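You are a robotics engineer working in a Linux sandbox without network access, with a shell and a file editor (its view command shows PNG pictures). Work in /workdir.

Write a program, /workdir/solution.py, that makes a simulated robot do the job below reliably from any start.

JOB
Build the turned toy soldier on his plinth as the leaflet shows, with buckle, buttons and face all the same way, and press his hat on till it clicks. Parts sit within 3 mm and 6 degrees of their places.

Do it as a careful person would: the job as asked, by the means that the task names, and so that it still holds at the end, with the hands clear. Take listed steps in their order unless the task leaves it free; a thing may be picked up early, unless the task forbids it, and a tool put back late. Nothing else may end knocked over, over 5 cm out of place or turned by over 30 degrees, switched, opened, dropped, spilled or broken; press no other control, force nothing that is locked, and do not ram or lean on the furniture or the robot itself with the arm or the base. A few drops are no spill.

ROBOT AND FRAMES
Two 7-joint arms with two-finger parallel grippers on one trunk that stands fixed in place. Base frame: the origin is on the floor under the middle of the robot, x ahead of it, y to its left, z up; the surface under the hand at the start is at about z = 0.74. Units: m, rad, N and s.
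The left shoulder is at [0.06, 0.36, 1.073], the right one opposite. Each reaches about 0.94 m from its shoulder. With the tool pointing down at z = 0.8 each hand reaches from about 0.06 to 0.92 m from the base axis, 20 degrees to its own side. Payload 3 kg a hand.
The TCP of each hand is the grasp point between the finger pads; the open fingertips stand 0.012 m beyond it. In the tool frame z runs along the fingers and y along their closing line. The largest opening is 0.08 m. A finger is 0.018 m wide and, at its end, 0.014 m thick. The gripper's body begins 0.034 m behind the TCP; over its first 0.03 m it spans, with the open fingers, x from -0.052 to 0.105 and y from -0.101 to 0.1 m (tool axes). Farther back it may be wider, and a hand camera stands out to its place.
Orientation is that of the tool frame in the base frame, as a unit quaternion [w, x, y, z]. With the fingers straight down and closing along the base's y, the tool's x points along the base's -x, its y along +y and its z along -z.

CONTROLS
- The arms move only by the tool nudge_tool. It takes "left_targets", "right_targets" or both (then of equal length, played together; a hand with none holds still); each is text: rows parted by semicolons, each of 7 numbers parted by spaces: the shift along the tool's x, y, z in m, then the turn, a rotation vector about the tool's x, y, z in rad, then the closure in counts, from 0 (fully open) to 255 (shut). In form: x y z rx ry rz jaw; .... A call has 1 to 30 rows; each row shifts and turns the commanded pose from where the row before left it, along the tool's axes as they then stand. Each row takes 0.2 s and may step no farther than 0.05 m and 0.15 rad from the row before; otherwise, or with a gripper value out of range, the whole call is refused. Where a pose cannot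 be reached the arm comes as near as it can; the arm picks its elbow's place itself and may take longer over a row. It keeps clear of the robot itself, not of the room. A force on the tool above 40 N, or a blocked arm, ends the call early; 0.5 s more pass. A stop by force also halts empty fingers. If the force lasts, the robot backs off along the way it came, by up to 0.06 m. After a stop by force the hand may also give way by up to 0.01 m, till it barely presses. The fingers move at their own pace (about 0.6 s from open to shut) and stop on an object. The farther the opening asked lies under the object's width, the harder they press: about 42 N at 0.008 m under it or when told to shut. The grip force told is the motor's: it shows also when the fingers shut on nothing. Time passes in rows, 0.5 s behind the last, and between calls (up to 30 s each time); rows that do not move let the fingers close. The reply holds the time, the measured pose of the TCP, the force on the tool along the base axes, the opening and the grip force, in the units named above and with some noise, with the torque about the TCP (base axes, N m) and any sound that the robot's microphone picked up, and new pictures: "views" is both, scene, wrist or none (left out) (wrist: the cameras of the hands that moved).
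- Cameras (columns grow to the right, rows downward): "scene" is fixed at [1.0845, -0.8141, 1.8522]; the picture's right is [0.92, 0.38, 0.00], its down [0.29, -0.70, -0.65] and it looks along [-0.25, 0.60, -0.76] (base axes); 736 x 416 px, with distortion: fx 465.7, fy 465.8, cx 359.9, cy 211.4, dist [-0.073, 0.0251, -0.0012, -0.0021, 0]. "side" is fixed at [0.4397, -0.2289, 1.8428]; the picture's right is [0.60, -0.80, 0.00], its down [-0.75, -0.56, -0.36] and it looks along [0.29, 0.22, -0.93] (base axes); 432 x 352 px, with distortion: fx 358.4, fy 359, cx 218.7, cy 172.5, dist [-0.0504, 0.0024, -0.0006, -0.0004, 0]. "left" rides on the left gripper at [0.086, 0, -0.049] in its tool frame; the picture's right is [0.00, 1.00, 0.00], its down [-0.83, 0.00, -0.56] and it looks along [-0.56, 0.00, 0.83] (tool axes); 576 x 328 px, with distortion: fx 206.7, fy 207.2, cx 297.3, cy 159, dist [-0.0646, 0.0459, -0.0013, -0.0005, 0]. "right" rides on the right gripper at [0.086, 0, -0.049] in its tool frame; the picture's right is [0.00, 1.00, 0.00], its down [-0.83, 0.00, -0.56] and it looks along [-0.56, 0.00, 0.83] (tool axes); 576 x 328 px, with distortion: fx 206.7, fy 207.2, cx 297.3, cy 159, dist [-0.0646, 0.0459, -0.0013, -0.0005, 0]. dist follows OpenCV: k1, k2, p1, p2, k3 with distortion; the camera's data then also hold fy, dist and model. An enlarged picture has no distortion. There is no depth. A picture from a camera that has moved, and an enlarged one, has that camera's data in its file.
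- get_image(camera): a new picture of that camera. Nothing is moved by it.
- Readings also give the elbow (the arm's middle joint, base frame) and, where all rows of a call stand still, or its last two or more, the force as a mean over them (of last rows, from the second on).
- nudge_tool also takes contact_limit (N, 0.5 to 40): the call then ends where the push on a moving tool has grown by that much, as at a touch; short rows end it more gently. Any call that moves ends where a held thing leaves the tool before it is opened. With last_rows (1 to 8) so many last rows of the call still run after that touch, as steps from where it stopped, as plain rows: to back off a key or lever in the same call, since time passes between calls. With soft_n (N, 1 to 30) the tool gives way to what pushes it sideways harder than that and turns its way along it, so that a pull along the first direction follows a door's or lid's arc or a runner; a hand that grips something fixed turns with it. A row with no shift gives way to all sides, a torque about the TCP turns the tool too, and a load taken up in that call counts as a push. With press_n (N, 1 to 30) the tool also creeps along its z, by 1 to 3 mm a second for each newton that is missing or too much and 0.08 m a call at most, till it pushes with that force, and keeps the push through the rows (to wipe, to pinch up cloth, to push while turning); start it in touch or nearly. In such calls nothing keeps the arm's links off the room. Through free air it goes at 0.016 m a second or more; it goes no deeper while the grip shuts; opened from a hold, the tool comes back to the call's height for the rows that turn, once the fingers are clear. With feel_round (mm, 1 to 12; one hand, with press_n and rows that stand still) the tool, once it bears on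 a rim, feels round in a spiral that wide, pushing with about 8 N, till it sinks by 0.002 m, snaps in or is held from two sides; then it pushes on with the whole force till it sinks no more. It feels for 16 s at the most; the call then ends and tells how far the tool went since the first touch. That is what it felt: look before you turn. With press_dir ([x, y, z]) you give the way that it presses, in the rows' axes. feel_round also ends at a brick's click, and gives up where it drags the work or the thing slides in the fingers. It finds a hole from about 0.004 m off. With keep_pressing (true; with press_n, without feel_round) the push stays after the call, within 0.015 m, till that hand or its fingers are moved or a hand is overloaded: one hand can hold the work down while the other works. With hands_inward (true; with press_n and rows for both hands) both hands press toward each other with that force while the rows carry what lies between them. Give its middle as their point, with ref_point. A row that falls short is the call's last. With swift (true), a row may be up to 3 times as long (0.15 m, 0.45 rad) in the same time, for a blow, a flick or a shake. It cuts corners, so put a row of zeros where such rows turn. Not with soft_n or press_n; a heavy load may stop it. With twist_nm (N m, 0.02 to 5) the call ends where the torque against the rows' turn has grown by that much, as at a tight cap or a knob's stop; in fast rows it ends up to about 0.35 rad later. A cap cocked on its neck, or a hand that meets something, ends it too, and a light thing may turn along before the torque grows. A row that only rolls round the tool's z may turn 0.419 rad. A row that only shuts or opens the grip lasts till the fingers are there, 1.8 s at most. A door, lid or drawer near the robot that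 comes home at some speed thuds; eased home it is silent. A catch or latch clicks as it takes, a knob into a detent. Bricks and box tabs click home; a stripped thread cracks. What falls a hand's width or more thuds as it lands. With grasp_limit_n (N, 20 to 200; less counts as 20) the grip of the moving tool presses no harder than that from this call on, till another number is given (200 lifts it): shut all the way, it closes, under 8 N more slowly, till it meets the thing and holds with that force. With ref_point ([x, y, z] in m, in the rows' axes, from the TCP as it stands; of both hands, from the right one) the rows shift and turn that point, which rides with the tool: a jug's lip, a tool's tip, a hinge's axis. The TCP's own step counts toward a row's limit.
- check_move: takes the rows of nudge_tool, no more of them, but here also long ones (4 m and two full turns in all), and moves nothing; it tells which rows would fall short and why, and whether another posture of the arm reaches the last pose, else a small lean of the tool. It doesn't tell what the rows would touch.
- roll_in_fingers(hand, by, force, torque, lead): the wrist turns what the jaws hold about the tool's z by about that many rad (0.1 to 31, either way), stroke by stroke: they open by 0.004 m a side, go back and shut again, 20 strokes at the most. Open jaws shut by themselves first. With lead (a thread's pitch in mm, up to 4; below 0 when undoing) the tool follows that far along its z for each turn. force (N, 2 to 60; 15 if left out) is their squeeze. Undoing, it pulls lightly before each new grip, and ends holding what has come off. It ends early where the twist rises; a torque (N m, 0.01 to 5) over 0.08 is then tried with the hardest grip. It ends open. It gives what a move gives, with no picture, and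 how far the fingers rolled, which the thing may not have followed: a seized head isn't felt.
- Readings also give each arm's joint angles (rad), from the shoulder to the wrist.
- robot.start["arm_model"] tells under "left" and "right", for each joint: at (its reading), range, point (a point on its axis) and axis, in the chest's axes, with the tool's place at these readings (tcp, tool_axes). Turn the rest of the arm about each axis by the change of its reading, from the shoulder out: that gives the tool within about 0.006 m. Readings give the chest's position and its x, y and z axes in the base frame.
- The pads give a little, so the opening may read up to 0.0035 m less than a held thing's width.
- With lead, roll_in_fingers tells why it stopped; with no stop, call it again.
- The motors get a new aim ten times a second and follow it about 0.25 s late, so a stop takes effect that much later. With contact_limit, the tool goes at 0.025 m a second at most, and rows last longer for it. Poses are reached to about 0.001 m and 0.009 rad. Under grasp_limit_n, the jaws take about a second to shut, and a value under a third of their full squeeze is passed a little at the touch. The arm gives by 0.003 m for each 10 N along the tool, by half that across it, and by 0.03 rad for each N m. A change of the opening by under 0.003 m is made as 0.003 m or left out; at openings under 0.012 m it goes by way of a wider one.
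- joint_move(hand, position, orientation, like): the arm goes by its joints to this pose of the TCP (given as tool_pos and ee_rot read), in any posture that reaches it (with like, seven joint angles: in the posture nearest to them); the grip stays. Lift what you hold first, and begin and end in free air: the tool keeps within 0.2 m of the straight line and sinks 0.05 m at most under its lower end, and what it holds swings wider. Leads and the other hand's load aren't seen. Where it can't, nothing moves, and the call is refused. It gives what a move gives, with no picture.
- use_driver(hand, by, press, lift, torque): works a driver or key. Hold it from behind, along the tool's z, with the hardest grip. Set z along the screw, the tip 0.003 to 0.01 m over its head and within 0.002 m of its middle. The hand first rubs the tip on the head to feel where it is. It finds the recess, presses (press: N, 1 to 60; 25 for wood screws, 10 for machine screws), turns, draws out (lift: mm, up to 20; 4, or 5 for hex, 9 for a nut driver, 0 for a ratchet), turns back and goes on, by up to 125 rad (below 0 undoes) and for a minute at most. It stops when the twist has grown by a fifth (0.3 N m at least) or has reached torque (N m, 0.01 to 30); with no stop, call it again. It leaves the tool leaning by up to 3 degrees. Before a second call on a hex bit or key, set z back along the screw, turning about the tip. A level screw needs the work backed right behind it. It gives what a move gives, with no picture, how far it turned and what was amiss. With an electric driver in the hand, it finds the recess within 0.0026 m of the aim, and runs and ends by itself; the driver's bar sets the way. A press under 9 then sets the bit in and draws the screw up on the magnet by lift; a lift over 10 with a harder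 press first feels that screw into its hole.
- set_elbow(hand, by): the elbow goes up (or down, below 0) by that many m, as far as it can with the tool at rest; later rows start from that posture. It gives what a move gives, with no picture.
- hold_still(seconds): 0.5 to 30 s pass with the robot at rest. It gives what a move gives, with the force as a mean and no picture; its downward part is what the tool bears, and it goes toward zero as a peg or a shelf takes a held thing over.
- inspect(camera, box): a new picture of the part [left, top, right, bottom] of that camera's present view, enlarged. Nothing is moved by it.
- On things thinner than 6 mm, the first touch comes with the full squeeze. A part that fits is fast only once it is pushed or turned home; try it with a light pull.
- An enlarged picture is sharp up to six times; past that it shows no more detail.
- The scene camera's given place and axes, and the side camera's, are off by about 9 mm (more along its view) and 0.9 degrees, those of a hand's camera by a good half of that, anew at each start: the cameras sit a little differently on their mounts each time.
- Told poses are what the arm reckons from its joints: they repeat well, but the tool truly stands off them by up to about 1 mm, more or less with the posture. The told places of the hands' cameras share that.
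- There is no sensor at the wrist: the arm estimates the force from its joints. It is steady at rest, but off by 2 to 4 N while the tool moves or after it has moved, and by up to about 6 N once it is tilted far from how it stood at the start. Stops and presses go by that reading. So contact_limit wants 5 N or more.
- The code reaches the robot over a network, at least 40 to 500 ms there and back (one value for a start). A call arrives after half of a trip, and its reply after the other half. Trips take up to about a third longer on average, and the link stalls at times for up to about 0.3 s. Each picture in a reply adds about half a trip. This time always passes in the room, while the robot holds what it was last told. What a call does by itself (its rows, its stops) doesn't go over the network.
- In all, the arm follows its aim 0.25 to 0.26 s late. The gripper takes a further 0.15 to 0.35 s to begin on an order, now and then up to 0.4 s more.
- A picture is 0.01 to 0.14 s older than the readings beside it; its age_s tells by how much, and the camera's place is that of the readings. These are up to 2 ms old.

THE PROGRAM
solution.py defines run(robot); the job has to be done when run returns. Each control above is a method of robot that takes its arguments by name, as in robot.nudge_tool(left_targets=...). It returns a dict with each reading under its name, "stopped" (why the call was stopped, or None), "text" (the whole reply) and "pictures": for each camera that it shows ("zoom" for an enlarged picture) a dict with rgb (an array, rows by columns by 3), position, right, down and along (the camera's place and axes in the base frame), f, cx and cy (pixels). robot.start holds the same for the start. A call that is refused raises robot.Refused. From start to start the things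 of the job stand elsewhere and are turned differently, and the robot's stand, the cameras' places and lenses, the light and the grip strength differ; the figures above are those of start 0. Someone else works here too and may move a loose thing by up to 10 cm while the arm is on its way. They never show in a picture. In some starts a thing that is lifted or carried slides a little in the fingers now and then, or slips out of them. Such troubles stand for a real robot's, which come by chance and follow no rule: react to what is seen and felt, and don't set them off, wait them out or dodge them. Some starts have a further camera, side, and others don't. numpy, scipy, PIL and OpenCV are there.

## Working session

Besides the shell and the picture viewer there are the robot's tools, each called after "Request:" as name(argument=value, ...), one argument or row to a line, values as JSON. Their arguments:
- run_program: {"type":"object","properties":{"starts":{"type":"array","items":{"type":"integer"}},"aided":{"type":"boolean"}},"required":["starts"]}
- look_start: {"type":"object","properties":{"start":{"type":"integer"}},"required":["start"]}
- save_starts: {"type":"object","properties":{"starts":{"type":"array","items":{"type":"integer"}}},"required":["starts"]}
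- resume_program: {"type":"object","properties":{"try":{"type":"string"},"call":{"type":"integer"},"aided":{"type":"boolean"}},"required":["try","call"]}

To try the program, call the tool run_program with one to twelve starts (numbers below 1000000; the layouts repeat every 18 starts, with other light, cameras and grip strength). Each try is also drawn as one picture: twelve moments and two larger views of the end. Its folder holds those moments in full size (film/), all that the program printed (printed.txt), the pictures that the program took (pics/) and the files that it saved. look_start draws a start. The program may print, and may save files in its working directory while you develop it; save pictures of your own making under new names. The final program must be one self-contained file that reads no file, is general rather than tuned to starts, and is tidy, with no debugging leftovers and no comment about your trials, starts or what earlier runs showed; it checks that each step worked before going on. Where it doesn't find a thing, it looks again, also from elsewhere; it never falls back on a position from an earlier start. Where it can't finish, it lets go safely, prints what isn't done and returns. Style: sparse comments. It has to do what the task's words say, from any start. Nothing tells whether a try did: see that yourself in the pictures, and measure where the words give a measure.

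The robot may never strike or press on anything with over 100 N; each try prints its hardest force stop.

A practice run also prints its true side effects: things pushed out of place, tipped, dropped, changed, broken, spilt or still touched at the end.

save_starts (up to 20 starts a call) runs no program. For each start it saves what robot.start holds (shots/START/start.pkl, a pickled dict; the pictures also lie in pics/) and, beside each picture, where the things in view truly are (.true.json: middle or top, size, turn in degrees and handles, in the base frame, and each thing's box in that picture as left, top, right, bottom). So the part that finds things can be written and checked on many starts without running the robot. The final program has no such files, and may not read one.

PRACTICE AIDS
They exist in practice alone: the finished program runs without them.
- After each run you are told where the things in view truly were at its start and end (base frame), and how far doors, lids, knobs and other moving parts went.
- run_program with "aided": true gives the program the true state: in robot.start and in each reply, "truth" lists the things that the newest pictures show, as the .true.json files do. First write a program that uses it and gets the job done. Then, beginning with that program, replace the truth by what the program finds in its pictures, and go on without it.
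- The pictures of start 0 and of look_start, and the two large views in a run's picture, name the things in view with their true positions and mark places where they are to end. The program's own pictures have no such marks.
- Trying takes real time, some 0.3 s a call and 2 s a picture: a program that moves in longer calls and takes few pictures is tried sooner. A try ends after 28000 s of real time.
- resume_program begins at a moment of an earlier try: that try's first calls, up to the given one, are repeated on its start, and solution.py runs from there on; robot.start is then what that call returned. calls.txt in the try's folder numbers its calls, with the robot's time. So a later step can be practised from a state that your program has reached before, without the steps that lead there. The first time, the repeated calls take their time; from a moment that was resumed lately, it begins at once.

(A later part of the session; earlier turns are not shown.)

View /workdir/runs/002_start1/pics/000_scene.png

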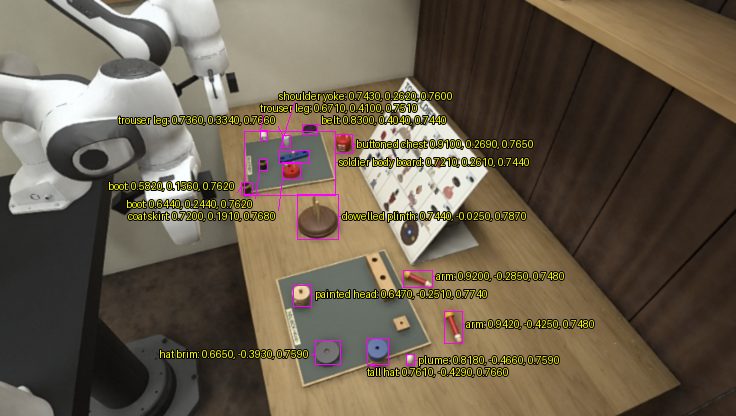

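```bash
cd /workdir; cat > tab.py <<'E'
import json,glob,os
for s in range(18):
    seen={}
    for f in glob.glob(f'shots/{s}/pics/*.true.json'):
        for t in json.load(open(f))['things']:
            seen[(t['name'],tuple(t['centre']))]=t
    print('--- start',s, [os.path.basename(f) for f in glob.glob(f'shots/{s}/pics/*.png')])
    for k in sorted(seen):
        t=seen[k]
        print(f"{t['name']:20s}",t['centre'],t['size'],t['yaw'],t['tilt'],t['foot_top_z'],{a:b for a,b in t.items() if a not in('name','centre','size','yaw','tilt','foot_top_z','box')} or '')
E
python3 tab.py
```

```text
--- start 0 ['000_scene.png', '000_left.png', '000_right.png', '000_side.png']
arm                  [0.795, -0.172, 0.758] [0.021, 0.021, 0.073] -146.0 85 [0.744, 0.771] 
arm                  [0.895, -0.366, 0.749] [0.021, 0.021, 0.073] 145.0 85 [0.735, 0.762] 
belt                 [0.759, 0.39, 0.753] [0.049, 0.049, 0.009] -120.0 0 [0.749, 0.758] 
boot                 [0.618, 0.276, 0.762] [0.024, 0.024, 0.026] -117.0 0 [0.749, 0.775] 
boot                 [0.633, 0.473, 0.753] [0.024, 0.024, 0.026] 121.0 0 [0.74, 0.766] 
buttoned chest       [0.889, 0.418, 0.77] [0.052, 0.052, 0.05] 75.0 14 [0.738, 0.803] 
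coat skirt           [0.747, 0.203, 0.768] [0.056, 0.056, 0.039] -88.0 0 [0.749, 0.788] 
dowelled plinth      [0.694, 0.064, 0.787] [0.11, 0.11, 0.094] 148.0 0 [0.74, 0.834] 
hat brim             [0.657, -0.343, 0.759] [0.052, 0.052, 0.005] -93.0 0 [0.757, 0.762] 
painted head         [0.652, -0.212, 0.774] [0.039, 0.039, 0.05] 152.0 0 [0.749, 0.799] 
plume                [0.82, -0.3, 0.768] [0.016, 0.016, 0.039] 102.0 0 [0.749, 0.788] 
shoulder yoke        [0.734, 0.46, 0.751] [0.098, 0.028, 0.023] -169.0 0 [0.74, 0.763] 
soldier head board   [0.736, -0.261, 0.758] [0.27, 0.28, 0.037] -93.0 0 [0.74, 0.777] 
tall hat             [0.757, -0.383, 0.766] [0.042, 0.042, 0.034] 172.0 0 [0.749, 0.783] 
trouser leg          [0.615, 0.342, 0.766] [0.023, 0.023, 0.034] 70.0 0 [0.749, 0.783] 
trouser leg          [0.82, 0.458, 0.751] [0.023, 0.023, 0.034] 0.0 90 [0.736, 0.765] 
--- start 1 ['000_scene.png', '000_left.png', '000_right.png', '000_side.png']
arm                  [0.92, -0.285, 0.748] [0.021, 0.021, 0.073] -138.0 85 [0.733, 0.764] 
arm                  [0.942, -0.425, 0.748] [0.021, 0.021, 0.073] -169.0 85 [0.733, 0.764] 
belt                 [0.83, 0.404, 0.744] [0.049, 0.049, 0.009] -110.0 0 [0.74, 0.749] 
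boot                 [0.582, 0.156, 0.762] [0.024, 0.024, 0.026] -99.0 0 [0.749, 0.775] 
boot                 [0.644, 0.244, 0.762] [0.024, 0.024, 0.026] -95.0 0 [0.749, 0.775] 
buttoned chest       [0.91, 0.269, 0.765] [0.052, 0.052, 0.05] -32.0 0 [0.74, 0.791] 
coat skirt           [0.72, 0.191, 0.768] [0.056, 0.056, 0.039] -83.0 0 [0.749, 0.788] 
dowelled plinth      [0.744, -0.025, 0.787] [0.11, 0.11, 0.094] -84.0 0 [0.74, 0.834] 
hat brim             [0.665, -0.393, 0.759] [0.052, 0.052, 0.005] -90.0 0 [0.757, 0.762] 
painted head         [0.647, -0.251, 0.774] [0.039, 0.039, 0.05] -57.0 0 [0.749, 0.799] 
plume                [0.818, -0.466, 0.759] [0.016, 0.016, 0.039] 93.0 0 [0.74, 0.779] 
shoulder yoke        [0.743, 0.262, 0.76] [0.098, 0.028, 0.023] 5.0 0 [0.749, 0.772] 
soldier body board   [0.721, 0.261, 0.744] [0.25, 0.26, 0.009] -95.0 0 [0.74, 0.749] 
tall hat             [0.761, -0.429, 0.766] [0.042, 0.042, 0.034] -41.0 0 [0.749, 0.783] 
trouser leg          [0.671, 0.41, 0.751] [0.023, 0.023, 0.034] 178.0 90 [0.736, 0.765] 
trouser leg          [0.736, 0.334, 0.766] [0.023, 0.023, 0.034] 140.0 0 [0.749, 0.783] 
--- start 2 ['000_scene.png', '000_left.png', '000_right.png', '000_side.png']
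arm                  [0.857, -0.184, 0.755] [0.021, 0.021, 0.073] -167.0 90 [0.742, 0.768] 
arm                  [0.93, -0.305, 0.748] [0.021, 0.021, 0.073] -122.0 85 [0.733, 0.764] 
belt                 [0.758, 0.273, 0.753] [0.049, 0.049, 0.009] -115.0 0 [0.749, 0.758] 
boot                 [0.637, 0.235, 0.762] [0.024, 0.024, 0.026] 149.0 0 [0.749, 0.775] 
boot                 [0.641, 0.154, 0.762] [0.024, 0.024, 0.026] -63.0 0 [0.749, 0.775] 
buttoned chest       [0.904, 0.244, 0.765] [0.052, 0.052, 0.05] -95.0 0 [0.74, 0.791] 
coat skirt           [0.727, 0.163, 0.768] [0.056, 0.056, 0.039] -87.0 0 [0.749, 0.788] 
dowelled plinth      [0.724, -0.02, 0.787] [0.11, 0.11, 0.094] -90.0 0 [0.74, 0.834] 
hat brim             [0.665, -0.393, 0.759] [0.052, 0.052, 0.005] -90.0 0 [0.757, 0.762] 
painted head         [0.611, -0.177, 0.774] [0.039, 0.039, 0.05] -41.0 0 [0.749, 0.799] 
plume                [0.753, -0.327, 0.768] [0.016, 0.016, 0.039] 81.0 0 [0.749, 0.788] 
shoulder yoke        [0.855, 0.354, 0.76] [0.098, 0.028, 0.023] -163.0 0 [0.749, 0.772] 
soldier head board   [0.74, -0.308, 0.758] [0.27, 0.28, 0.037] -90.0 0 [0.74, 0.777] 
tall hat             [0.777, -0.377, 0.766] [0.042, 0.042, 0.034] -114.0 0 [0.749, 0.783] 
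trouser leg          [0.638, 0.421, 0.757] [0.023, 0.023, 0.034] -114.0 0 [0.74, 0.774] 
trouser leg          [0.767, 0.341, 0.766] [0.023, 0.023, 0.034] 116.0 0 [0.749, 0.783] 
--- start 3 ['000_scene.png', '000_left.png', '000_right.png', '000_side.png']
arm                  [0.869, -0.293, 0.757] [0.021, 0.021, 0.073] 6.0 85 [0.742, 0.773] 
arm                  [0.904, -0.195, 0.748] [0.021, 0.021, 0.073] -156.0 85 [0.731, 0.766] 
belt                 [0.743, 0.396, 0.753] [0.049, 0.049, 0.009] 110.0 0 [0.749, 0.758] 
boot                 [0.59, 0.39, 0.751] [0.024, 0.024, 0.026] -98.0 90 [0.735, 0.767] 
boot                 [0.606, 0.31, 0.762] [0.024, 0.024, 0.026] -165.0 0 [0.749, 0.775] 
buttoned chest       [0.79, 0.163, 0.774] [0.052, 0.052, 0.05] 57.0 0 [0.749, 0.799] 
coat skirt           [0.593, 0.1, 0.759] [0.056, 0.056, 0.039] -123.0 0 [0.74, 0.779] 
dowelled plinth      [0.732, -0.019, 0.787] [0.11, 0.11, 0.094] -50.0 0 [0.74, 0.834] 
hat brim             [0.665, -0.393, 0.759] [0.052, 0.052, 0.005] -90.0 0 [0.757, 0.762] 
painted head         [0.574, -0.361, 0.765] [0.039, 0.039, 0.05] -40.0 0 [0.74, 0.79] 
plume                [0.789, -0.321, 0.768] [0.016, 0.016, 0.039] 169.0 0 [0.749, 0.788] 
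shoulder yoke        [0.8, 0.332, 0.76] [0.098, 0.028, 0.023] -104.0 0 [0.749, 0.772] 
soldier body board   [0.73, 0.295, 0.744] [0.25, 0.26, 0.009] -106.0 0 [0.74, 0.749] 
tall hat             [0.843, -0.426, 0.766] [0.042, 0.042, 0.034] 23.0 0 [0.749, 0.783] 
trouser leg          [0.846, 0.258, 0.766] [0.023, 0.023, 0.034] 65.0 0 [0.749, 0.783] 
trouser leg          [0.864, 0.418, 0.751] [0.023, 0.023, 0.034] -15.0 90 [0.736, 0.765] 
--- start 4 ['000_scene.png', '000_left.png', '000_right.png', '000_side.png']
arm                  [0.854, -0.061, 0.754] [0.021, 0.021, 0.073] 156.0 97 [0.737, 0.77] 
arm                  [0.874, -0.159, 0.757] [0.021, 0.021, 0.073] 171.0 85 [0.742, 0.773] 
belt                 [0.736, 0.402, 0.753] [0.049, 0.049, 0.009] -4.0 0 [0.749, 0.758] 
boot                 [0.651, 0.527, 0.753] [0.024, 0.024, 0.026] 110.0 0 [0.74, 0.766] 
boot                 [0.698, 0.25, 0.762] [0.024, 0.024, 0.026] 119.0 0 [0.749, 0.775] 
buttoned chest       [0.827, 0.229, 0.774] [0.052, 0.052, 0.05] -37.0 0 [0.749, 0.8] 
coat skirt           [0.584, 0.246, 0.765] [0.056, 0.056, 0.039] 151.0 12 [0.738, 0.791] 
dowelled plinth      [0.728, 0.097, 0.787] [0.11, 0.11, 0.094] 162.0 0 [0.74, 0.834] 
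hat brim             [0.665, -0.293, 0.759] [0.052, 0.052, 0.005] -90.0 0 [0.757, 0.762] 
painted head         [0.61, -0.365, 0.765] [0.039, 0.039, 0.05] 139.0 0 [0.74, 0.79] 
plume                [0.723, -0.387, 0.747] [0.016, 0.016, 0.039] 117.0 83 [0.734, 0.76] 
shoulder yoke        [0.818, 0.503, 0.757] [0.098, 0.028, 0.023] 116.0 6 [0.739, 0.774] 
soldier head board   [0.74, -0.208, 0.758] [0.27, 0.28, 0.037] -90.0 0 [0.74, 0.777] 
tall hat             [0.828, -0.33, 0.766] [0.042, 0.042, 0.034] -81.0 0 [0.749, 0.783] 
trouser leg          [0.617, 0.378, 0.766] [0.023, 0.023, 0.034] -5.0 0 [0.749, 0.783] 
trouser leg          [0.622, 0.498, 0.751] [0.023, 0.023, 0.034] -177.0 90 [0.736, 0.765] 
--- start 5 ['000_scene.png', '000_left.png', '000_right.png', '000_side.png']
arm                  [0.889, -0.33, 0.755] [0.021, 0.021, 0.073] -79.0 80 [0.736, 0.774] 
arm                  [0.897, -0.371, 0.753] [0.021, 0.021, 0.073] -122.0 76 [0.732, 0.774] 
belt                 [0.758, 0.323, 0.753] [0.049, 0.049, 0.009] -118.0 0 [0.749, 0.758] 
boot                 [0.574, 0.195, 0.753] [0.024, 0.024, 0.026] -12.0 0 [0.74, 0.766] 
boot                 [0.624, 0.337, 0.762] [0.024, 0.024, 0.026] 93.0 0 [0.749, 0.775] 
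buttoned chest       [0.827, 0.196, 0.774] [0.052, 0.052, 0.05] 3.0 0 [0.749, 0.799] 
coat skirt           [0.6, 0.115, 0.765] [0.056, 0.056, 0.039] 114.0 13 [0.738, 0.792] 
dowelled plinth      [0.707, -0.02, 0.787] [0.11, 0.11, 0.094] 158.0 0 [0.74, 0.834] 
hat brim             [0.674, -0.39, 0.759] [0.052, 0.052, 0.005] -88.0 0 [0.757, 0.762] 
painted head         [0.566, -0.2, 0.765] [0.039, 0.039, 0.05] 33.0 0 [0.74, 0.79] 
plume                [0.787, -0.43, 0.768] [0.016, 0.016, 0.039] 28.0 0 [0.749, 0.788] 
shoulder yoke        [0.864, 0.399, 0.751] [0.098, 0.028, 0.023] -153.0 0 [0.74, 0.763] 
soldier body board   [0.746, 0.236, 0.744] [0.25, 0.26, 0.009] -89.0 0 [0.74, 0.749] 
tall hat             [0.787, -0.298, 0.766] [0.042, 0.042, 0.034] 169.0 0 [0.749, 0.783] 
trouser leg          [0.635, 0.397, 0.757] [0.023, 0.023, 0.034] -94.0 0 [0.74, 0.774] 
trouser leg          [0.861, 0.303, 0.766] [0.023, 0.023, 0.034] -107.0 0 [0.749, 0.783] 
--- start 6 ['000_scene.png', '000_left.png', '000_right.png', '000_side.png']
arm                  [0.785, -0.256, 0.758] [0.021, 0.021, 0.073] -150.0 85 [0.744, 0.771] 
arm                  [0.873, -0.246, 0.758] [0.021, 0.021, 0.073] -178.0 85 [0.744, 0.771] 
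belt                 [0.743, 0.359, 0.744] [0.049, 0.049, 0.009] 114.0 0 [0.74, 0.749] 
boot                 [0.577, 0.147, 0.751] [0.024, 0.024, 0.026] 94.0 90 [0.735, 0.767] 
boot                 [0.645, 0.356, 0.753] [0.024, 0.024, 0.026] -74.0 0 [0.74, 0.766] 
buttoned chest       [0.862, 0.057, 0.77] [0.052, 0.052, 0.05] -111.0 13 [0.738, 0.802] 
coat skirt           [0.652, 0.083, 0.768] [0.056, 0.056, 0.039] -60.0 0 [0.749, 0.788] 
dowelled plinth      [0.73, -0.081, 0.787] [0.11, 0.11, 0.094] 126.0 0 [0.74, 0.834] 
hat brim             [0.683, -0.437, 0.759] [0.052, 0.052, 0.005] -86.0 0 [0.757, 0.762] 
painted head         [0.686, -0.314, 0.774] [0.039, 0.039, 0.05] -88.0 0 [0.749, 0.799] 
plume                [0.709, -0.511, 0.759] [0.016, 0.016, 0.039] -72.0 0 [0.74, 0.779] 
shoulder yoke        [0.869, 0.341, 0.758] [0.098, 0.028, 0.023] 94.0 10 [0.739, 0.778] 
soldier body board   [0.74, 0.203, 0.744] [0.25, 0.26, 0.009] -90.0 0 [0.74, 0.749] 
tall hat             [0.755, -0.395, 0.766] [0.042, 0.042, 0.034] 136.0 0 [0.749, 0.783] 
trouser leg          [0.774, 0.28, 0.766] [0.023, 0.023, 0.034] 35.0 0 [0.749, 0.783] 
trouser leg          [0.859, 0.244, 0.766] [0.023, 0.023, 0.034] 1.0 0 [0.749, 0.783] 
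--- start 7 ['000_scene.png', '000_left.png', '000_right.png', '000_side.png']
arm                  [0.828, -0.185, 0.757] [0.021, 0.021, 0.073] -71.0 85 [0.742, 0.773] 
arm                  [0.908, -0.303, 0.748] [0.021, 0.021, 0.073] 140.0 85 [0.733, 0.764] 
belt                 [0.682, 0.396, 0.752] [0.049, 0.049, 0.009] -82.0 18 [0.739, 0.765] 
boot                 [0.575, 0.382, 0.753] [0.024, 0.024, 0.026] 3.0 0 [0.74, 0.766] 
boot                 [0.757, 0.414, 0.751] [0.024, 0.024, 0.026] 167.0 90 [0.735, 0.767] 
buttoned chest       [0.85, 0.11, 0.771] [0.052, 0.052, 0.05] -140.0 16 [0.736, 0.805] 
coat skirt           [0.607, 0.217, 0.767] [0.056, 0.056, 0.039] -168.0 19 [0.738, 0.797] 
dowelled plinth      [0.672, -0.037, 0.787] [0.11, 0.11, 0.094] -156.0 0 [0.74, 0.834] 
hat brim             [0.665, -0.393, 0.759] [0.052, 0.052, 0.005] -90.0 0 [0.757, 0.762] 
painted head         [0.609, -0.226, 0.774] [0.039, 0.039, 0.05] -123.0 0 [0.749, 0.799] 
plume                [0.801, -0.461, 0.759] [0.016, 0.016, 0.039] 161.0 0 [0.74, 0.779] 
shoulder yoke        [0.863, 0.301, 0.76] [0.098, 0.028, 0.023] -178.0 0 [0.749, 0.772] 
soldier head board   [0.74, -0.308, 0.758] [0.27, 0.28, 0.037] -90.0 0 [0.74, 0.777] 
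tall hat             [0.778, -0.362, 0.766] [0.042, 0.042, 0.034] 97.0 0 [0.749, 0.783] 
trouser leg          [0.644, 0.297, 0.766] [0.023, 0.023, 0.034] -121.0 0 [0.749, 0.783] 
trouser leg          [0.752, 0.309, 0.766] [0.023, 0.023, 0.034] -108.0 0 [0.749, 0.783] 
--- start 8 ['000_scene.png', '000_left.png', '000_right.png', '000_side.png']
arm                  [0.882, -0.217, 0.754] [0.021, 0.021, 0.073] 105.0 97 [0.737, 0.771] 
arm                  [0.887, -0.35, 0.756] [0.021, 0.021, 0.073] -57.0 84 [0.74, 0.773] 
belt                 [0.646, 0.313, 0.753] [0.049, 0.049, 0.009] 140.0 0 [0.749, 0.758] 
boot                 [0.567, 0.331, 0.753] [0.024, 0.024, 0.026] 170.0 0 [0.74, 0.766] 
boot                 [0.78, 0.455, 0.751] [0.024, 0.024, 0.026] -178.0 90 [0.735, 0.767] 
buttoned chest       [0.857, 0.16, 0.772] [0.052, 0.052, 0.05] 67.0 19 [0.737, 0.806] 
coat skirt           [0.758, 0.189, 0.768] [0.056, 0.056, 0.039] 19.0 0 [0.749, 0.788] 
dowelled plinth      [0.646, 0.037, 0.787] [0.11, 0.11, 0.094] 161.0 0 [0.74, 0.834] 
hat brim             [0.684, -0.38, 0.759] [0.052, 0.052, 0.005] -78.0 0 [0.757, 0.762] 
painted head         [0.675, -0.189, 0.774] [0.039, 0.039, 0.05] -170.0 0 [0.749, 0.799] 
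plume                [0.73, -0.268, 0.768] [0.016, 0.016, 0.039] -149.0 0 [0.749, 0.788] 
shoulder yoke        [0.865, 0.413, 0.76] [0.098, 0.028, 0.023] -177.0 0 [0.749, 0.772] 
soldier body board   [0.761, 0.301, 0.744] [0.25, 0.26, 0.009] -93.0 0 [0.74, 0.749] 
tall hat             [0.654, -0.312, 0.766] [0.042, 0.042, 0.034] 7.0 0 [0.749, 0.783] 
trouser leg          [0.627, 0.475, 0.757] [0.023, 0.023, 0.034] 178.0 0 [0.74, 0.774] 
trouser leg          [0.747, 0.453, 0.751] [0.023, 0.023, 0.034] -2.0 90 [0.736, 0.765] 
--- start 9 ['000_scene.png', '000_left.png', '000_right.png', '000_side.png']
arm                  [0.788, -0.072, 0.748] [0.021, 0.021, 0.073] -72.0 85 [0.733, 0.764] 
arm                  [0.925, -0.215, 0.748] [0.021, 0.021, 0.073] -160.0 85 [0.733, 0.764] 
belt                 [0.648, 0.375, 0.753] [0.049, 0.049, 0.009] 113.0 0 [0.749, 0.758] 
boot                 [0.578, 0.413, 0.753] [0.024, 0.024, 0.026] 68.0 0 [0.74, 0.766] 
boot                 [0.714, 0.383, 0.762] [0.024, 0.024, 0.026] 45.0 0 [0.749, 0.775] 
buttoned chest       [0.863, 0.234, 0.774] [0.052, 0.052, 0.05] 139.0 0 [0.749, 0.799] 
coat skirt           [0.75, 0.245, 0.768] [0.056, 0.056, 0.039] 139.0 0 [0.749, 0.788] 
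dowelled plinth      [0.76, 0.068, 0.787] [0.11, 0.11, 0.094] -28.0 0 [0.74, 0.834] 
hat brim             [0.661, -0.341, 0.759] [0.052, 0.052, 0.005] -81.0 0 [0.757, 0.762] 
painted head         [0.633, -0.274, 0.774] [0.039, 0.039, 0.05] 122.0 0 [0.749, 0.799] 
plume                [0.737, -0.349, 0.768] [0.016, 0.016, 0.039] -150.0 0 [0.749, 0.788] 
shoulder yoke        [0.866, 0.388, 0.76] [0.098, 0.028, 0.023] -59.0 0 [0.749, 0.772] 
soldier head board   [0.721, -0.245, 0.758] [0.27, 0.28, 0.037] -81.0 0 [0.74, 0.777] 
tall hat             [0.745, -0.249, 0.766] [0.042, 0.042, 0.034] 54.0 0 [0.749, 0.783] 
trouser leg          [0.632, 0.453, 0.766] [0.023, 0.023, 0.034] -15.0 0 [0.749, 0.783] 
trouser leg          [0.787, 0.507, 0.757] [0.023, 0.023, 0.034] -113.0 0 [0.74, 0.774] 
--- start 10 ['000_scene.png', '000_left.png', '000_right.png', '000_side.png']
arm                  [0.9, -0.5, 0.749] [0.021, 0.021, 0.073] 178.0 85 [0.735, 0.762] 
arm                  [0.919, -0.393, 0.753] [0.021, 0.021, 0.073] -82.0 77 [0.732, 0.774] 
belt                 [0.713, 0.222, 0.753] [0.049, 0.049, 0.009] -94.0 0 [0.749, 0.758] 
boot                 [0.572, 0.048, 0.753] [0.024, 0.024, 0.026] 124.0 0 [0.74, 0.766] 
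boot                 [0.798, 0.322, 0.753] [0.024, 0.024, 0.026] -86.0 0 [0.74, 0.766] 
buttoned chest       [0.881, 0.033, 0.772] [0.052, 0.052, 0.05] 56.0 21 [0.735, 0.808] 
coat skirt           [0.651, 0.095, 0.768] [0.056, 0.056, 0.039] 91.0 0 [0.749, 0.788] 
dowelled plinth      [0.746, -0.128, 0.787] [0.11, 0.11, 0.094] -30.0 0 [0.74, 0.834] 
hat brim             [0.674, -0.513, 0.759] [0.052, 0.052, 0.005] -91.0 0 [0.757, 0.762] 
painted head         [0.58, -0.34, 0.765] [0.039, 0.039, 0.05] -172.0 0 [0.74, 0.79] 
plume                [0.702, -0.417, 0.768] [0.016, 0.016, 0.039] -10.0 0 [0.749, 0.788] 
shoulder yoke        [0.831, 0.177, 0.76] [0.098, 0.028, 0.023] 72.0 0 [0.749, 0.772] 
soldier head board   [0.751, -0.429, 0.758] [0.27, 0.28, 0.037] -91.0 0 [0.74, 0.777] 
tall hat             [0.747, -0.574, 0.763] [0.042, 0.042, 0.034] 161.0 24 [0.737, 0.79] 
trouser leg          [0.618, 0.226, 0.766] [0.023, 0.023, 0.034] 74.0 0 [0.749, 0.783] 
trouser leg          [0.714, 0.303, 0.757] [0.023, 0.023, 0.034] -109.0 0 [0.74, 0.774] 
--- start 11 ['000_scene.png', '000_left.png', '000_right.png', '000_side.png']
arm                  [0.779, -0.299, 0.757] [0.021, 0.021, 0.073] -93.0 85 [0.742, 0.773] 
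arm                  [0.794, -0.217, 0.754] [0.021, 0.021, 0.073] 20.0 78 [0.734, 0.774] 
belt                 [0.614, 0.252, 0.753] [0.049, 0.049, 0.009] -92.0 0 [0.749, 0.758] 
boot                 [0.576, 0.126, 0.751] [0.024, 0.024, 0.026] -89.0 90 [0.735, 0.767] 
boot                 [0.639, 0.371, 0.753] [0.024, 0.024, 0.026] -163.0 0 [0.74, 0.766] 
buttoned chest       [0.844, 0.132, 0.774] [0.052, 0.052, 0.05] -105.0 0 [0.749, 0.799] 
coat skirt           [0.7, 0.098, 0.768] [0.056, 0.056, 0.039] 108.0 0 [0.749, 0.788] 
dowelled plinth      [0.674, -0.078, 0.787] [0.11, 0.11, 0.094] -53.0 0 [0.74, 0.834] 
hat brim             [0.665, -0.443, 0.759] [0.052, 0.052, 0.005] -90.0 0 [0.757, 0.762] 
painted head         [0.584, -0.382, 0.77] [0.039, 0.039, 0.05] -98.0 22 [0.738, 0.801] 
plume                [0.768, -0.382, 0.768] [0.016, 0.016, 0.039] -7.0 0 [0.749, 0.788] 
shoulder yoke        [0.858, 0.234, 0.76] [0.098, 0.028, 0.023] -107.0 0 [0.749, 0.772] 
soldier body board   [0.73, 0.193, 0.744] [0.25, 0.26, 0.009] -93.0 0 [0.74, 0.749] 
tall hat             [0.694, -0.515, 0.757] [0.042, 0.042, 0.034] -90.0 0 [0.74, 0.774] 
trouser leg          [0.67, 0.24, 0.766] [0.023, 0.023, 0.034] 14.0 0 [0.749, 0.783] 
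trouser leg          [0.738, 0.34, 0.751] [0.023, 0.023, 0.034] 171.0 90 [0.736, 0.765] 
--- start 12 ['000_scene.png', '000_left.png', '000_right.png', '000_side.png']
arm                  [0.89, -0.238, 0.754] [0.021, 0.021, 0.073] 46.0 96 [0.735, 0.772] 
arm                  [0.918, -0.326, 0.749] [0.021, 0.021, 0.073] -24.0 85 [0.735, 0.762] 
belt                 [0.613, 0.504, 0.744] [0.049, 0.049, 0.009] -90.0 0 [0.74, 0.749] 
boot                 [0.74, 0.424, 0.762] [0.024, 0.024, 0.026] 109.0 0 [0.749, 0.775] 
boot                 [0.77, 0.279, 0.762] [0.024, 0.024, 0.026] 28.0 0 [0.749, 0.775] 
buttoned chest       [0.867, 0.223, 0.774] [0.052, 0.052, 0.05] -169.0 0 [0.749, 0.799] 
coat skirt           [0.612, 0.316, 0.765] [0.056, 0.056, 0.039] -85.0 12 [0.739, 0.791] 
dowelled plinth      [0.637, 0.05, 0.787] [0.11, 0.11, 0.094] 178.0 0 [0.74, 0.834] 
hat brim             [0.665, -0.293, 0.759] [0.052, 0.052, 0.005] -90.0 0 [0.757, 0.762] 
painted head         [0.626, -0.124, 0.774] [0.039, 0.039, 0.05] -139.0 0 [0.749, 0.799] 
plume                [0.841, -0.328, 0.768] [0.016, 0.016, 0.039] -120.0 0 [0.749, 0.788] 
shoulder yoke        [0.73, 0.519, 0.751] [0.098, 0.028, 0.023] -41.0 0 [0.74, 0.763] 
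soldier head board   [0.74, -0.208, 0.758] [0.27, 0.28, 0.037] -90.0 0 [0.74, 0.777] 
tall hat             [0.771, -0.364, 0.757] [0.042, 0.042, 0.034] -157.0 0 [0.74, 0.774] 
trouser leg          [0.719, 0.338, 0.766] [0.023, 0.023, 0.034] -70.0 0 [0.749, 0.783] 
trouser leg          [0.823, 0.504, 0.757] [0.023, 0.023, 0.034] 168.0 0 [0.74, 0.774] 
--- start 13 ['000_scene.png', '000_left.png', '000_right.png', '000_side.png']
arm                  [0.867, -0.156, 0.749] [0.021, 0.021, 0.073] 87.0 85 [0.735, 0.762] 
arm                  [0.917, -0.27, 0.749] [0.021, 0.021, 0.073] 76.0 85 [0.735, 0.762] 
belt                 [0.629, 0.396, 0.75] [0.049, 0.049, 0.009] -121.0 12 [0.738, 0.761] 
boot                 [0.654, 0.134, 0.762] [0.024, 0.024, 0.026] -139.0 0 [0.749, 0.775] 
boot                 [0.767, 0.404, 0.753] [0.024, 0.024, 0.026] 12.0 0 [0.74, 0.766] 
buttoned chest       [0.799, 0.194, 0.774] [0.052, 0.052, 0.05] -132.0 0 [0.749, 0.799] 
coat skirt           [0.576, 0.216, 0.759] [0.056, 0.056, 0.039] 86.0 0 [0.74, 0.779] 
dowelled plinth      [0.743, -0.012, 0.787] [0.11, 0.11, 0.094] 180.0 0 [0.74, 0.834] 
hat brim             [0.665, -0.393, 0.759] [0.052, 0.052, 0.005] -90.0 0 [0.757, 0.762] 
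painted head         [0.568, -0.2, 0.765] [0.039, 0.039, 0.05] 83.0 0 [0.74, 0.79] 
plume                [0.669, -0.322, 0.768] [0.016, 0.016, 0.039] 33.0 0 [0.749, 0.788] 
shoulder yoke        [0.865, 0.303, 0.76] [0.098, 0.028, 0.023] -16.0 0 [0.749, 0.772] 
soldier body board   [0.74, 0.253, 0.744] [0.25, 0.26, 0.009] -90.0 0 [0.74, 0.749] 
tall hat             [0.759, -0.416, 0.766] [0.042, 0.042, 0.034] 143.0 0 [0.749, 0.783] 
trouser leg          [0.647, 0.228, 0.766] [0.023, 0.023, 0.034] 149.0 0 [0.749, 0.783] 
trouser leg          [0.714, 0.405, 0.751] [0.023, 0.023, 0.034] -179.0 90 [0.736, 0.765] 
--- start 14 ['000_scene.png', '000_left.png', '000_right.png', '000_side.png']
arm                  [0.844, -0.193, 0.757] [0.021, 0.021, 0.073] 80.0 85 [0.742, 0.773] 
arm                  [0.923, -0.423, 0.752] [0.021, 0.021, 0.073] 75.0 92 [0.739, 0.764] 
belt                 [0.699, 0.264, 0.753] [0.049, 0.049, 0.009] 33.0 0 [0.749, 0.758] 
boot                 [0.612, 0.113, 0.753] [0.024, 0.024, 0.026] 117.0 0 [0.74, 0.766] 
boot                 [0.632, 0.286, 0.762] [0.024, 0.024, 0.026] 171.0 0 [0.749, 0.775] 
buttoned chest       [0.867, 0.188, 0.774] [0.052, 0.052, 0.05] -80.0 0 [0.749, 0.799] 
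coat skirt           [0.73, 0.131, 0.765] [0.056, 0.056, 0.039] 112.0 13 [0.738, 0.792] 
dowelled plinth      [0.703, 0.0, 0.787] [0.11, 0.11, 0.094] -109.0 0 [0.74, 0.834] 
hat brim             [0.675, -0.393, 0.759] [0.052, 0.052, 0.005] -94.0 0 [0.757, 0.762] 
painted head         [0.57, -0.163, 0.765] [0.039, 0.039, 0.05] 152.0 0 [0.74, 0.79] 
plume                [0.757, -0.368, 0.768] [0.016, 0.016, 0.039] -131.0 0 [0.749, 0.788] 
shoulder yoke        [0.858, 0.291, 0.76] [0.098, 0.028, 0.023] 30.0 0 [0.749, 0.772] 
soldier head board   [0.756, -0.314, 0.758] [0.27, 0.28, 0.037] -94.0 0 [0.74, 0.777] 
tall hat             [0.7, -0.322, 0.766] [0.042, 0.042, 0.034] 168.0 0 [0.749, 0.783] 
trouser leg          [0.66, 0.363, 0.766] [0.023, 0.023, 0.034] -84.0 0 [0.749, 0.783] 
trouser leg          [0.726, 0.392, 0.766] [0.023, 0.023, 0.034] -116.0 0 [0.749, 0.783] 
--- start 15 ['000_scene.png', '000_left.png', '000_right.png', '000_side.png']
arm                  [0.8, -0.173, 0.758] [0.021, 0.021, 0.073] 97.0 85 [0.744, 0.771] 
arm                  [0.885, -0.352, 0.758] [0.021, 0.021, 0.073] 173.0 85 [0.744, 0.771] 
belt                 [0.74, 0.378, 0.753] [0.049, 0.049, 0.009] 94.0 0 [0.749, 0.758] 
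boot                 [0.645, 0.281, 0.762] [0.024, 0.024, 0.026] -61.0 0 [0.749, 0.775] 
boot                 [0.712, 0.262, 0.762] [0.024, 0.024, 0.026] 133.0 0 [0.749, 0.775] 
buttoned chest       [0.838, 0.184, 0.774] [0.052, 0.052, 0.05] 98.0 0 [0.749, 0.799] 
coat skirt           [0.753, 0.183, 0.768] [0.056, 0.056, 0.039] 74.0 0 [0.749, 0.788] 
dowelled plinth      [0.719, 0.031, 0.787] [0.11, 0.11, 0.094] 142.0 0 [0.74, 0.834] 
hat brim             [0.681, -0.362, 0.759] [0.052, 0.052, 0.005] -92.0 0 [0.757, 0.762] 
painted head         [0.567, -0.116, 0.765] [0.039, 0.039, 0.05] 45.0 0 [0.74, 0.79] 
plume                [0.808, -0.363, 0.768] [0.016, 0.016, 0.039] 107.0 0 [0.749, 0.788] 
shoulder yoke        [0.616, 0.421, 0.76] [0.098, 0.028, 0.023] 87.0 10 [0.74, 0.78] 
soldier body board   [0.747, 0.294, 0.744] [0.25, 0.26, 0.009] -89.0 0 [0.74, 0.749] 
tall hat             [0.754, -0.395, 0.766] [0.042, 0.042, 0.034] -175.0 0 [0.749, 0.783] 
trouser leg          [0.662, 0.447, 0.751] [0.023, 0.023, 0.034] -173.0 90 [0.736, 0.765] 
trouser leg          [0.792, 0.285, 0.766] [0.023, 0.023, 0.034] -143.0 0 [0.749, 0.783] 
--- start 16 ['000_scene.png', '000_left.png', '000_right.png', '000_side.png']
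arm                  [0.894, -0.169, 0.754] [0.021, 0.021, 0.073] -175.0 97 [0.737, 0.771] 
arm                  [0.898, -0.358, 0.753] [0.021, 0.021, 0.073] -128.0 76 [0.73, 0.776] 
belt                 [0.728, 0.403, 0.749] [0.049, 0.049, 0.009] 132.0 12 [0.738, 0.761] 
boot                 [0.601, 0.12, 0.753] [0.024, 0.024, 0.026] -23.0 0 [0.74, 0.766] 
boot                 [0.617, 0.306, 0.762] [0.024, 0.024, 0.026] 176.0 0 [0.749, 0.775] 
buttoned chest       [0.835, 0.11, 0.771] [0.052, 0.052, 0.05] -129.0 15 [0.737, 0.805] 
coat skirt           [0.695, 0.202, 0.768] [0.056, 0.056, 0.039] -146.0 0 [0.749, 0.788] 
dowelled plinth      [0.722, -0.023, 0.787] [0.11, 0.11, 0.094] 171.0 0 [0.74, 0.834] 
hat brim             [0.672, -0.388, 0.759] [0.052, 0.052, 0.005] -93.0 0 [0.757, 0.762] 
painted head         [0.575, -0.325, 0.765] [0.039, 0.039, 0.05] -2.0 0 [0.74, 0.79] 
plume                [0.842, -0.432, 0.768] [0.016, 0.016, 0.039] -23.0 0 [0.749, 0.788] 
shoulder yoke        [0.859, 0.385, 0.759] [0.098, 0.028, 0.023] -104.0 9 [0.74, 0.779] 
soldier body board   [0.728, 0.256, 0.744] [0.25, 0.26, 0.009] -92.0 0 [0.74, 0.749] 
tall hat             [0.836, -0.345, 0.766] [0.042, 0.042, 0.034] 151.0 0 [0.749, 0.783] 
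trouser leg          [0.615, 0.348, 0.766] [0.023, 0.023, 0.034] 119.0 0 [0.749, 0.783] 
trouser leg          [0.791, 0.318, 0.766] [0.023, 0.023, 0.034] -77.0 0 [0.749, 0.783] 
--- start 17 ['000_scene.png', '000_left.png', '000_right.png', '000_side.png']
arm                  [0.809, -0.168, 0.758] [0.021, 0.021, 0.073] -31.0 85 [0.744, 0.771] 
arm                  [0.819, -0.109, 0.758] [0.021, 0.021, 0.073] -78.0 85 [0.744, 0.771] 
belt                 [0.645, 0.497, 0.749] [0.049, 0.049, 0.009] -152.0 12 [0.738, 0.761] 
boot                 [0.58, 0.307, 0.753] [0.024, 0.024, 0.026] 98.0 0 [0.74, 0.766] 
boot                 [0.72, 0.445, 0.762] [0.024, 0.024, 0.026] -128.0 0 [0.749, 0.775] 
buttoned chest       [0.83, 0.246, 0.774] [0.052, 0.052, 0.05] -141.0 0 [0.749, 0.799] 
coat skirt           [0.741, 0.294, 0.768] [0.056, 0.056, 0.039] 55.0 0 [0.749, 0.788] 
dowelled plinth      [0.715, 0.008, 0.787] [0.11, 0.11, 0.094] 101.0 0 [0.74, 0.834] 
hat brim             [0.682, -0.321, 0.759] [0.052, 0.052, 0.005] -88.0 0 [0.757, 0.762] 
painted head         [0.577, -0.328, 0.765] [0.039, 0.039, 0.05] -128.0 0 [0.74, 0.79] 
plume                [0.721, -0.256, 0.768] [0.016, 0.016, 0.039] 166.0 0 [0.749, 0.788] 
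shoulder yoke        [0.861, 0.364, 0.76] [0.098, 0.028, 0.023] 5.0 0 [0.749, 0.772] 
soldier head board   [0.754, -0.234, 0.758] [0.27, 0.28, 0.037] -88.0 0 [0.74, 0.777] 
tall hat             [0.791, -0.357, 0.766] [0.042, 0.042, 0.034] -117.0 0 [0.749, 0.783] 
trouser leg          [0.828, 0.416, 0.766] [0.023, 0.023, 0.034] -92.0 0 [0.749, 0.783] 
trouser leg          [0.842, 0.505, 0.757] [0.023, 0.023, 0.034] -32.0 0 [0.74, 0.774] 
```

```bash
cd /workdir; mkdir -p v; cat > mont.py <<'E'
import sys,cv2,numpy as np
def mont(files,out,cols=3,scale=1,crop=None):
    ims=[cv2.imread(f) if isinstance(f,str) else f for f in files]
    if crop: ims=[i[crop[1]:crop[3],crop[0]:crop[2]] for i in ims]
    ims=[cv2.resize(i,None,fx=scale,fy=scale,interpolation=cv2.INTER_CUBIC if scale>1 else cv2.INTER_AREA) for i in ims]
    h=max(i.shape[0] for i in ims); w=max(i.shape[1] for i in ims)
    rows=(len(ims)+cols-1)//cols
    M=np.zeros((rows*h,cols*w,3),np.uint8)
    for k,i in enumerate(ims):
        M[k//cols*h:k//cols*h+i.shape[0],k%cols*w:k%cols*w+i.shape[1]]=i
    cv2.imwrite(out,M)
if __name__=='__main__':
    mont(sys.argv[4:],sys.argv[1],int(sys.argv[2]),float(sys.argv[3]))
E
python3 mont.py v/a.png 3 0.85 shots/{0,1,2,3,4,5,6,7,8}/pics/000_scene.png; python3 mont.py v/b.png 3 0.85 shots/{9,10,11,12,13,14,15,16,17}/pics/000_scene.png
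```

```text
(no output)
```

View /workdir/v/a.png

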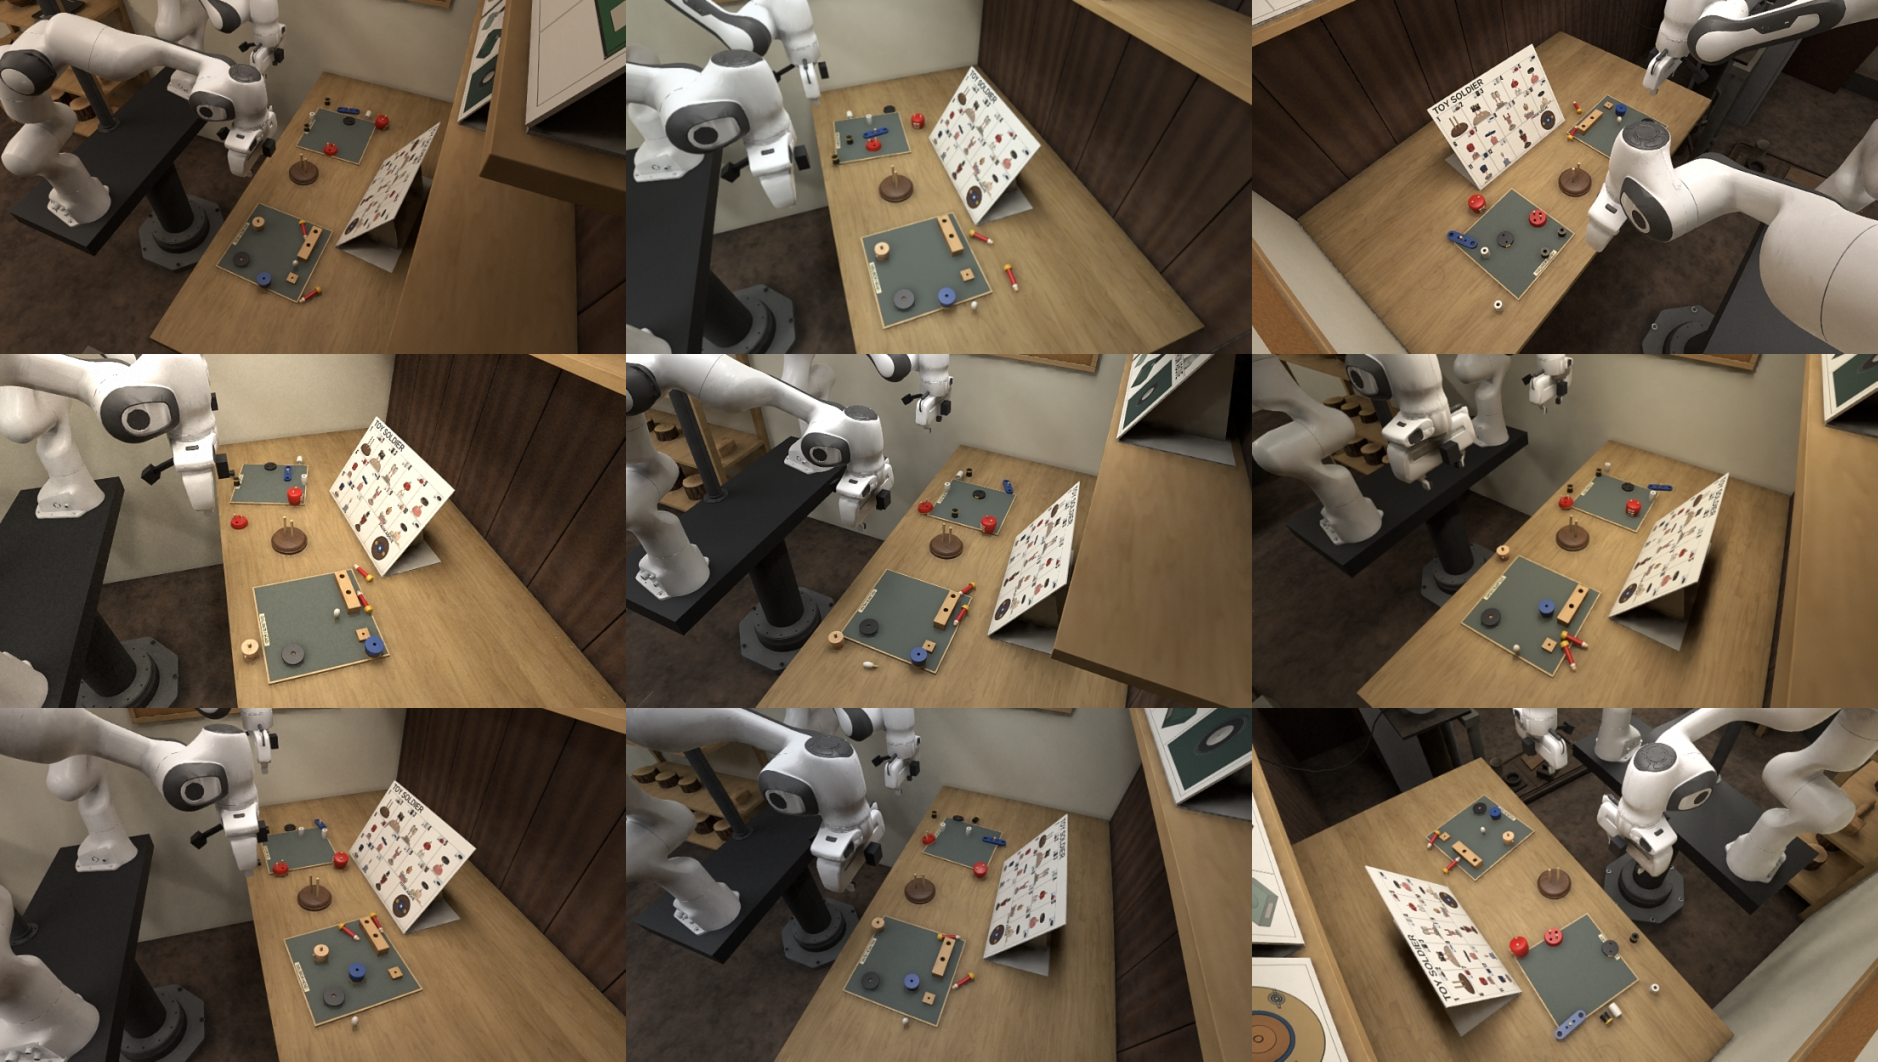

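View /workdir/v/b.png

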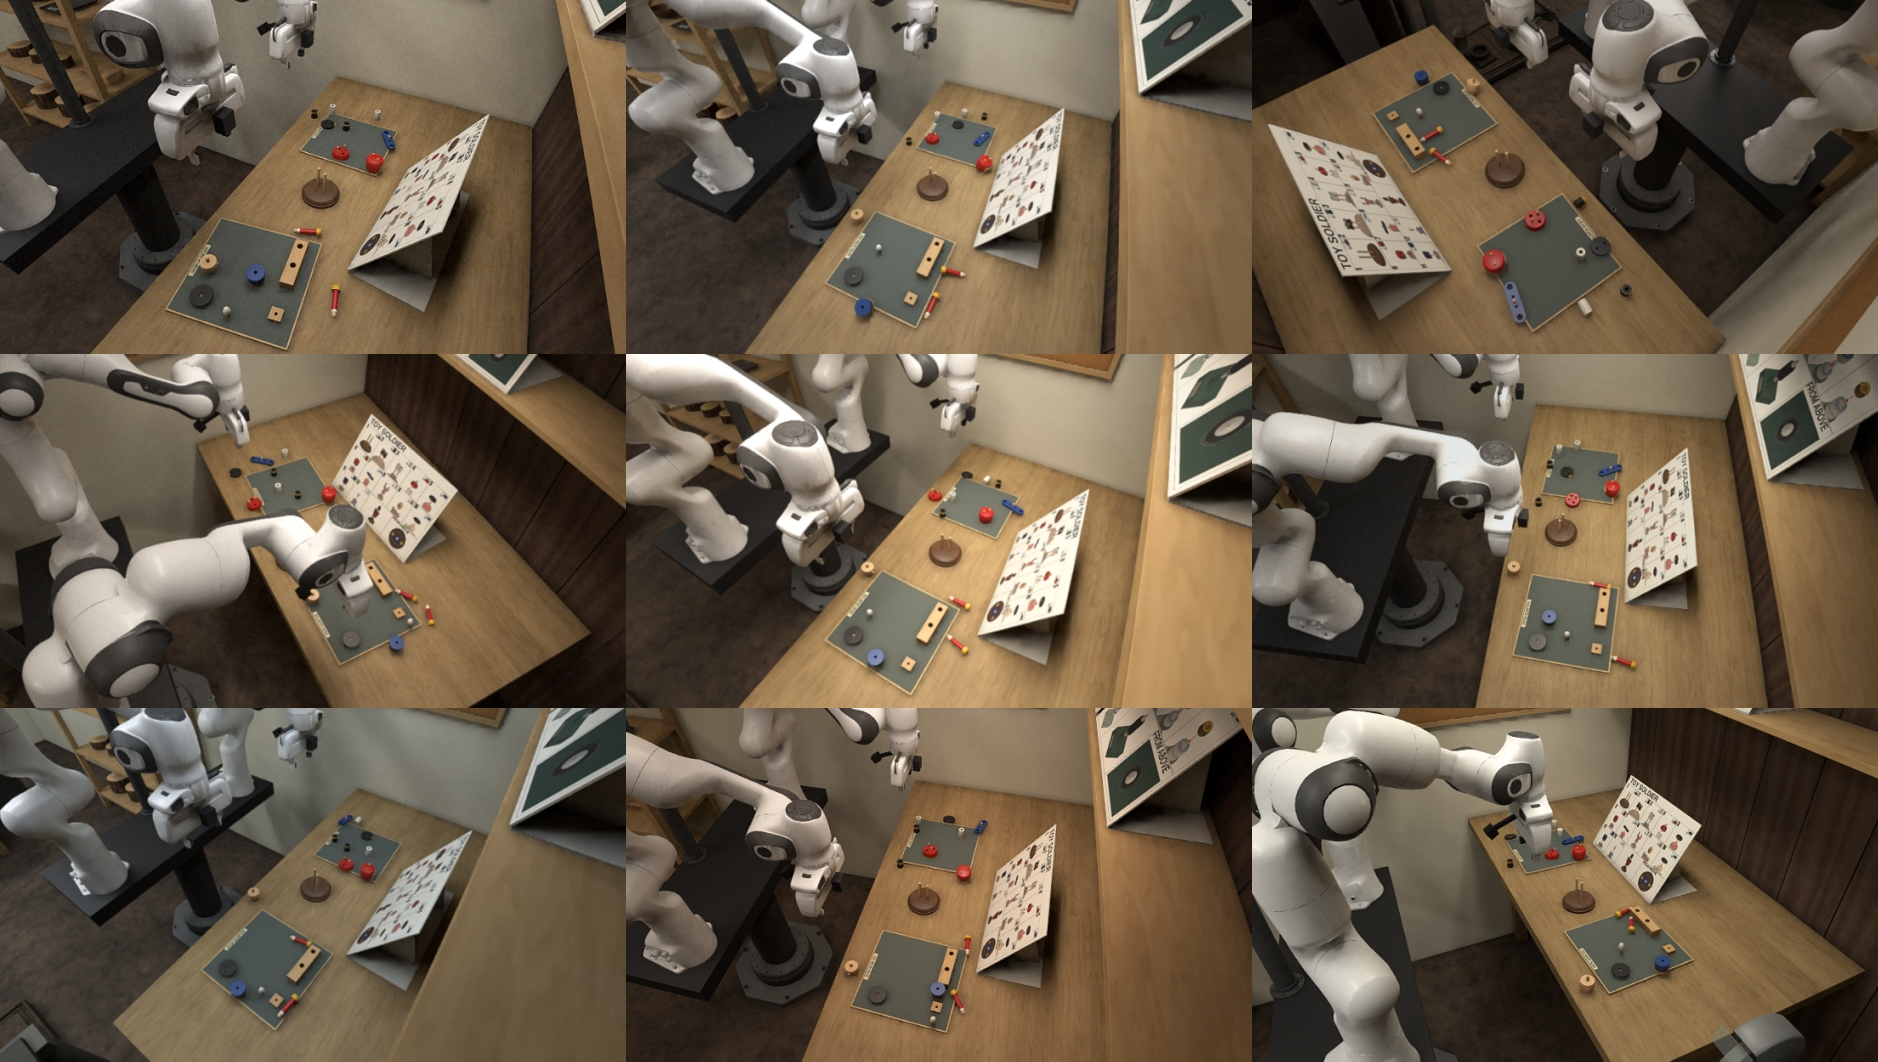

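```bash
cd /workdir; cat > base.py <<'E'
import numpy as np, cv2, pickle, time
from scipy.spatial.transform import Rotation as Rot
DOWN=np.array([[-1.,0,0],[0,1,0],[0,0,-1]])
def Rz(a): return Rot.from_rotvec([0,0,a]).as_matrix()
def Ry(a): return Rot.from_rotvec([0,a,0]).as_matrix()
def Rx(a): return Rot.from_rotvec([a,0,0]).as_matrix()
def qmat(q): return Rot.from_quat([q[1],q[2],q[3],q[0]]).as_matrix()
class Bot:
    def __init__(s,robot):
        s.r=robot; s.last=robot.start; s.jaw={'left':0,'right':0}; s.n=0
    def pose(s,h): return np.array(s.last[h+'_tool_pos']),qmat(s.last[h+'_ee_rot'])
    def rows(s,h,way,step=0.04,turn=0.12):
        p,R=s.pose(h); out=[]
        for p1,R1 in way:
            p1=np.array(p1,float)
            rv=Rot.from_matrix(R.T@R1).as_rotvec()
            n=max(1,int(np.ceil(max(np.linalg.norm(p1-p)/step,np.linalg.norm(rv)/turn))))
            d=(p1-p)/n
            for i in range(n):
                out.append(list(R.T@d)+list(rv/n)+[s.jaw[h]])
                R=R@Rot.from_rotvec(rv/n).as_matrix()
            p=p1
        return out
    def send(s,h,rows,**k):
        for i in range(0,len(rows),30):
            t='; '.join(' '.join('%.6f'%v for v in r[:6])+' %d'%r[6] for r in rows[i:i+30])
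            s.last=s.r.nudge_tool(**{h+'_targets':t},**k)
            if s.last['stopped']: print('STOP',s.last['stopped']); break
        return s.last
    def go(s,h,p,R,step=0.04,**k):
        s.send(h,s.rows(h,[(p,R)],step),**k)
        q,Q=s.pose(h)
        print(h,'go',np.round(p,4),'err',np.round((q-p)*1000,2),np.round(np.degrees(Rot.from_matrix(Q@R.T).as_rotvec()),2),'t',s.last['clock'])
        return s.last
    def pic(s,cam,box=None,name=None):
        r=s.r.get_image(camera=cam) if box is None else s.r.inspect(camera=cam,box=[int(b) for b in box])
        p=list(r['pictures'].values())[0]
        if name:
            pickle.dump(r,open(name+'.pkl','wb'))
        return p
E
cat > t1.py <<'E'
def run(robot):
    b=Bot(robot)
    b.go('left',[0.5,0.4,1.05],DOWN)
    b.go('right',[0.72,-0.05,1.0],Ry(-0.4)@DOWN)
    print(b.last['text'])
    r=robot.get_image(camera='right'); print(r['text'], r.keys())
    for box in ([0,0,576,328],[150,40,300,190],[250,40,400,190],[150,140,300,290],[250,140,400,290],[250,140,346,195]):
        r=robot.inspect(camera='right',box=box)
        print(r['text'])
        print({k:(v if k!='rgb' else v.shape) for k,v in r['pictures']['zoom'].items()}, r.keys())
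E
cat base.py t1.py > solution.py
```

```text
(no output)
```

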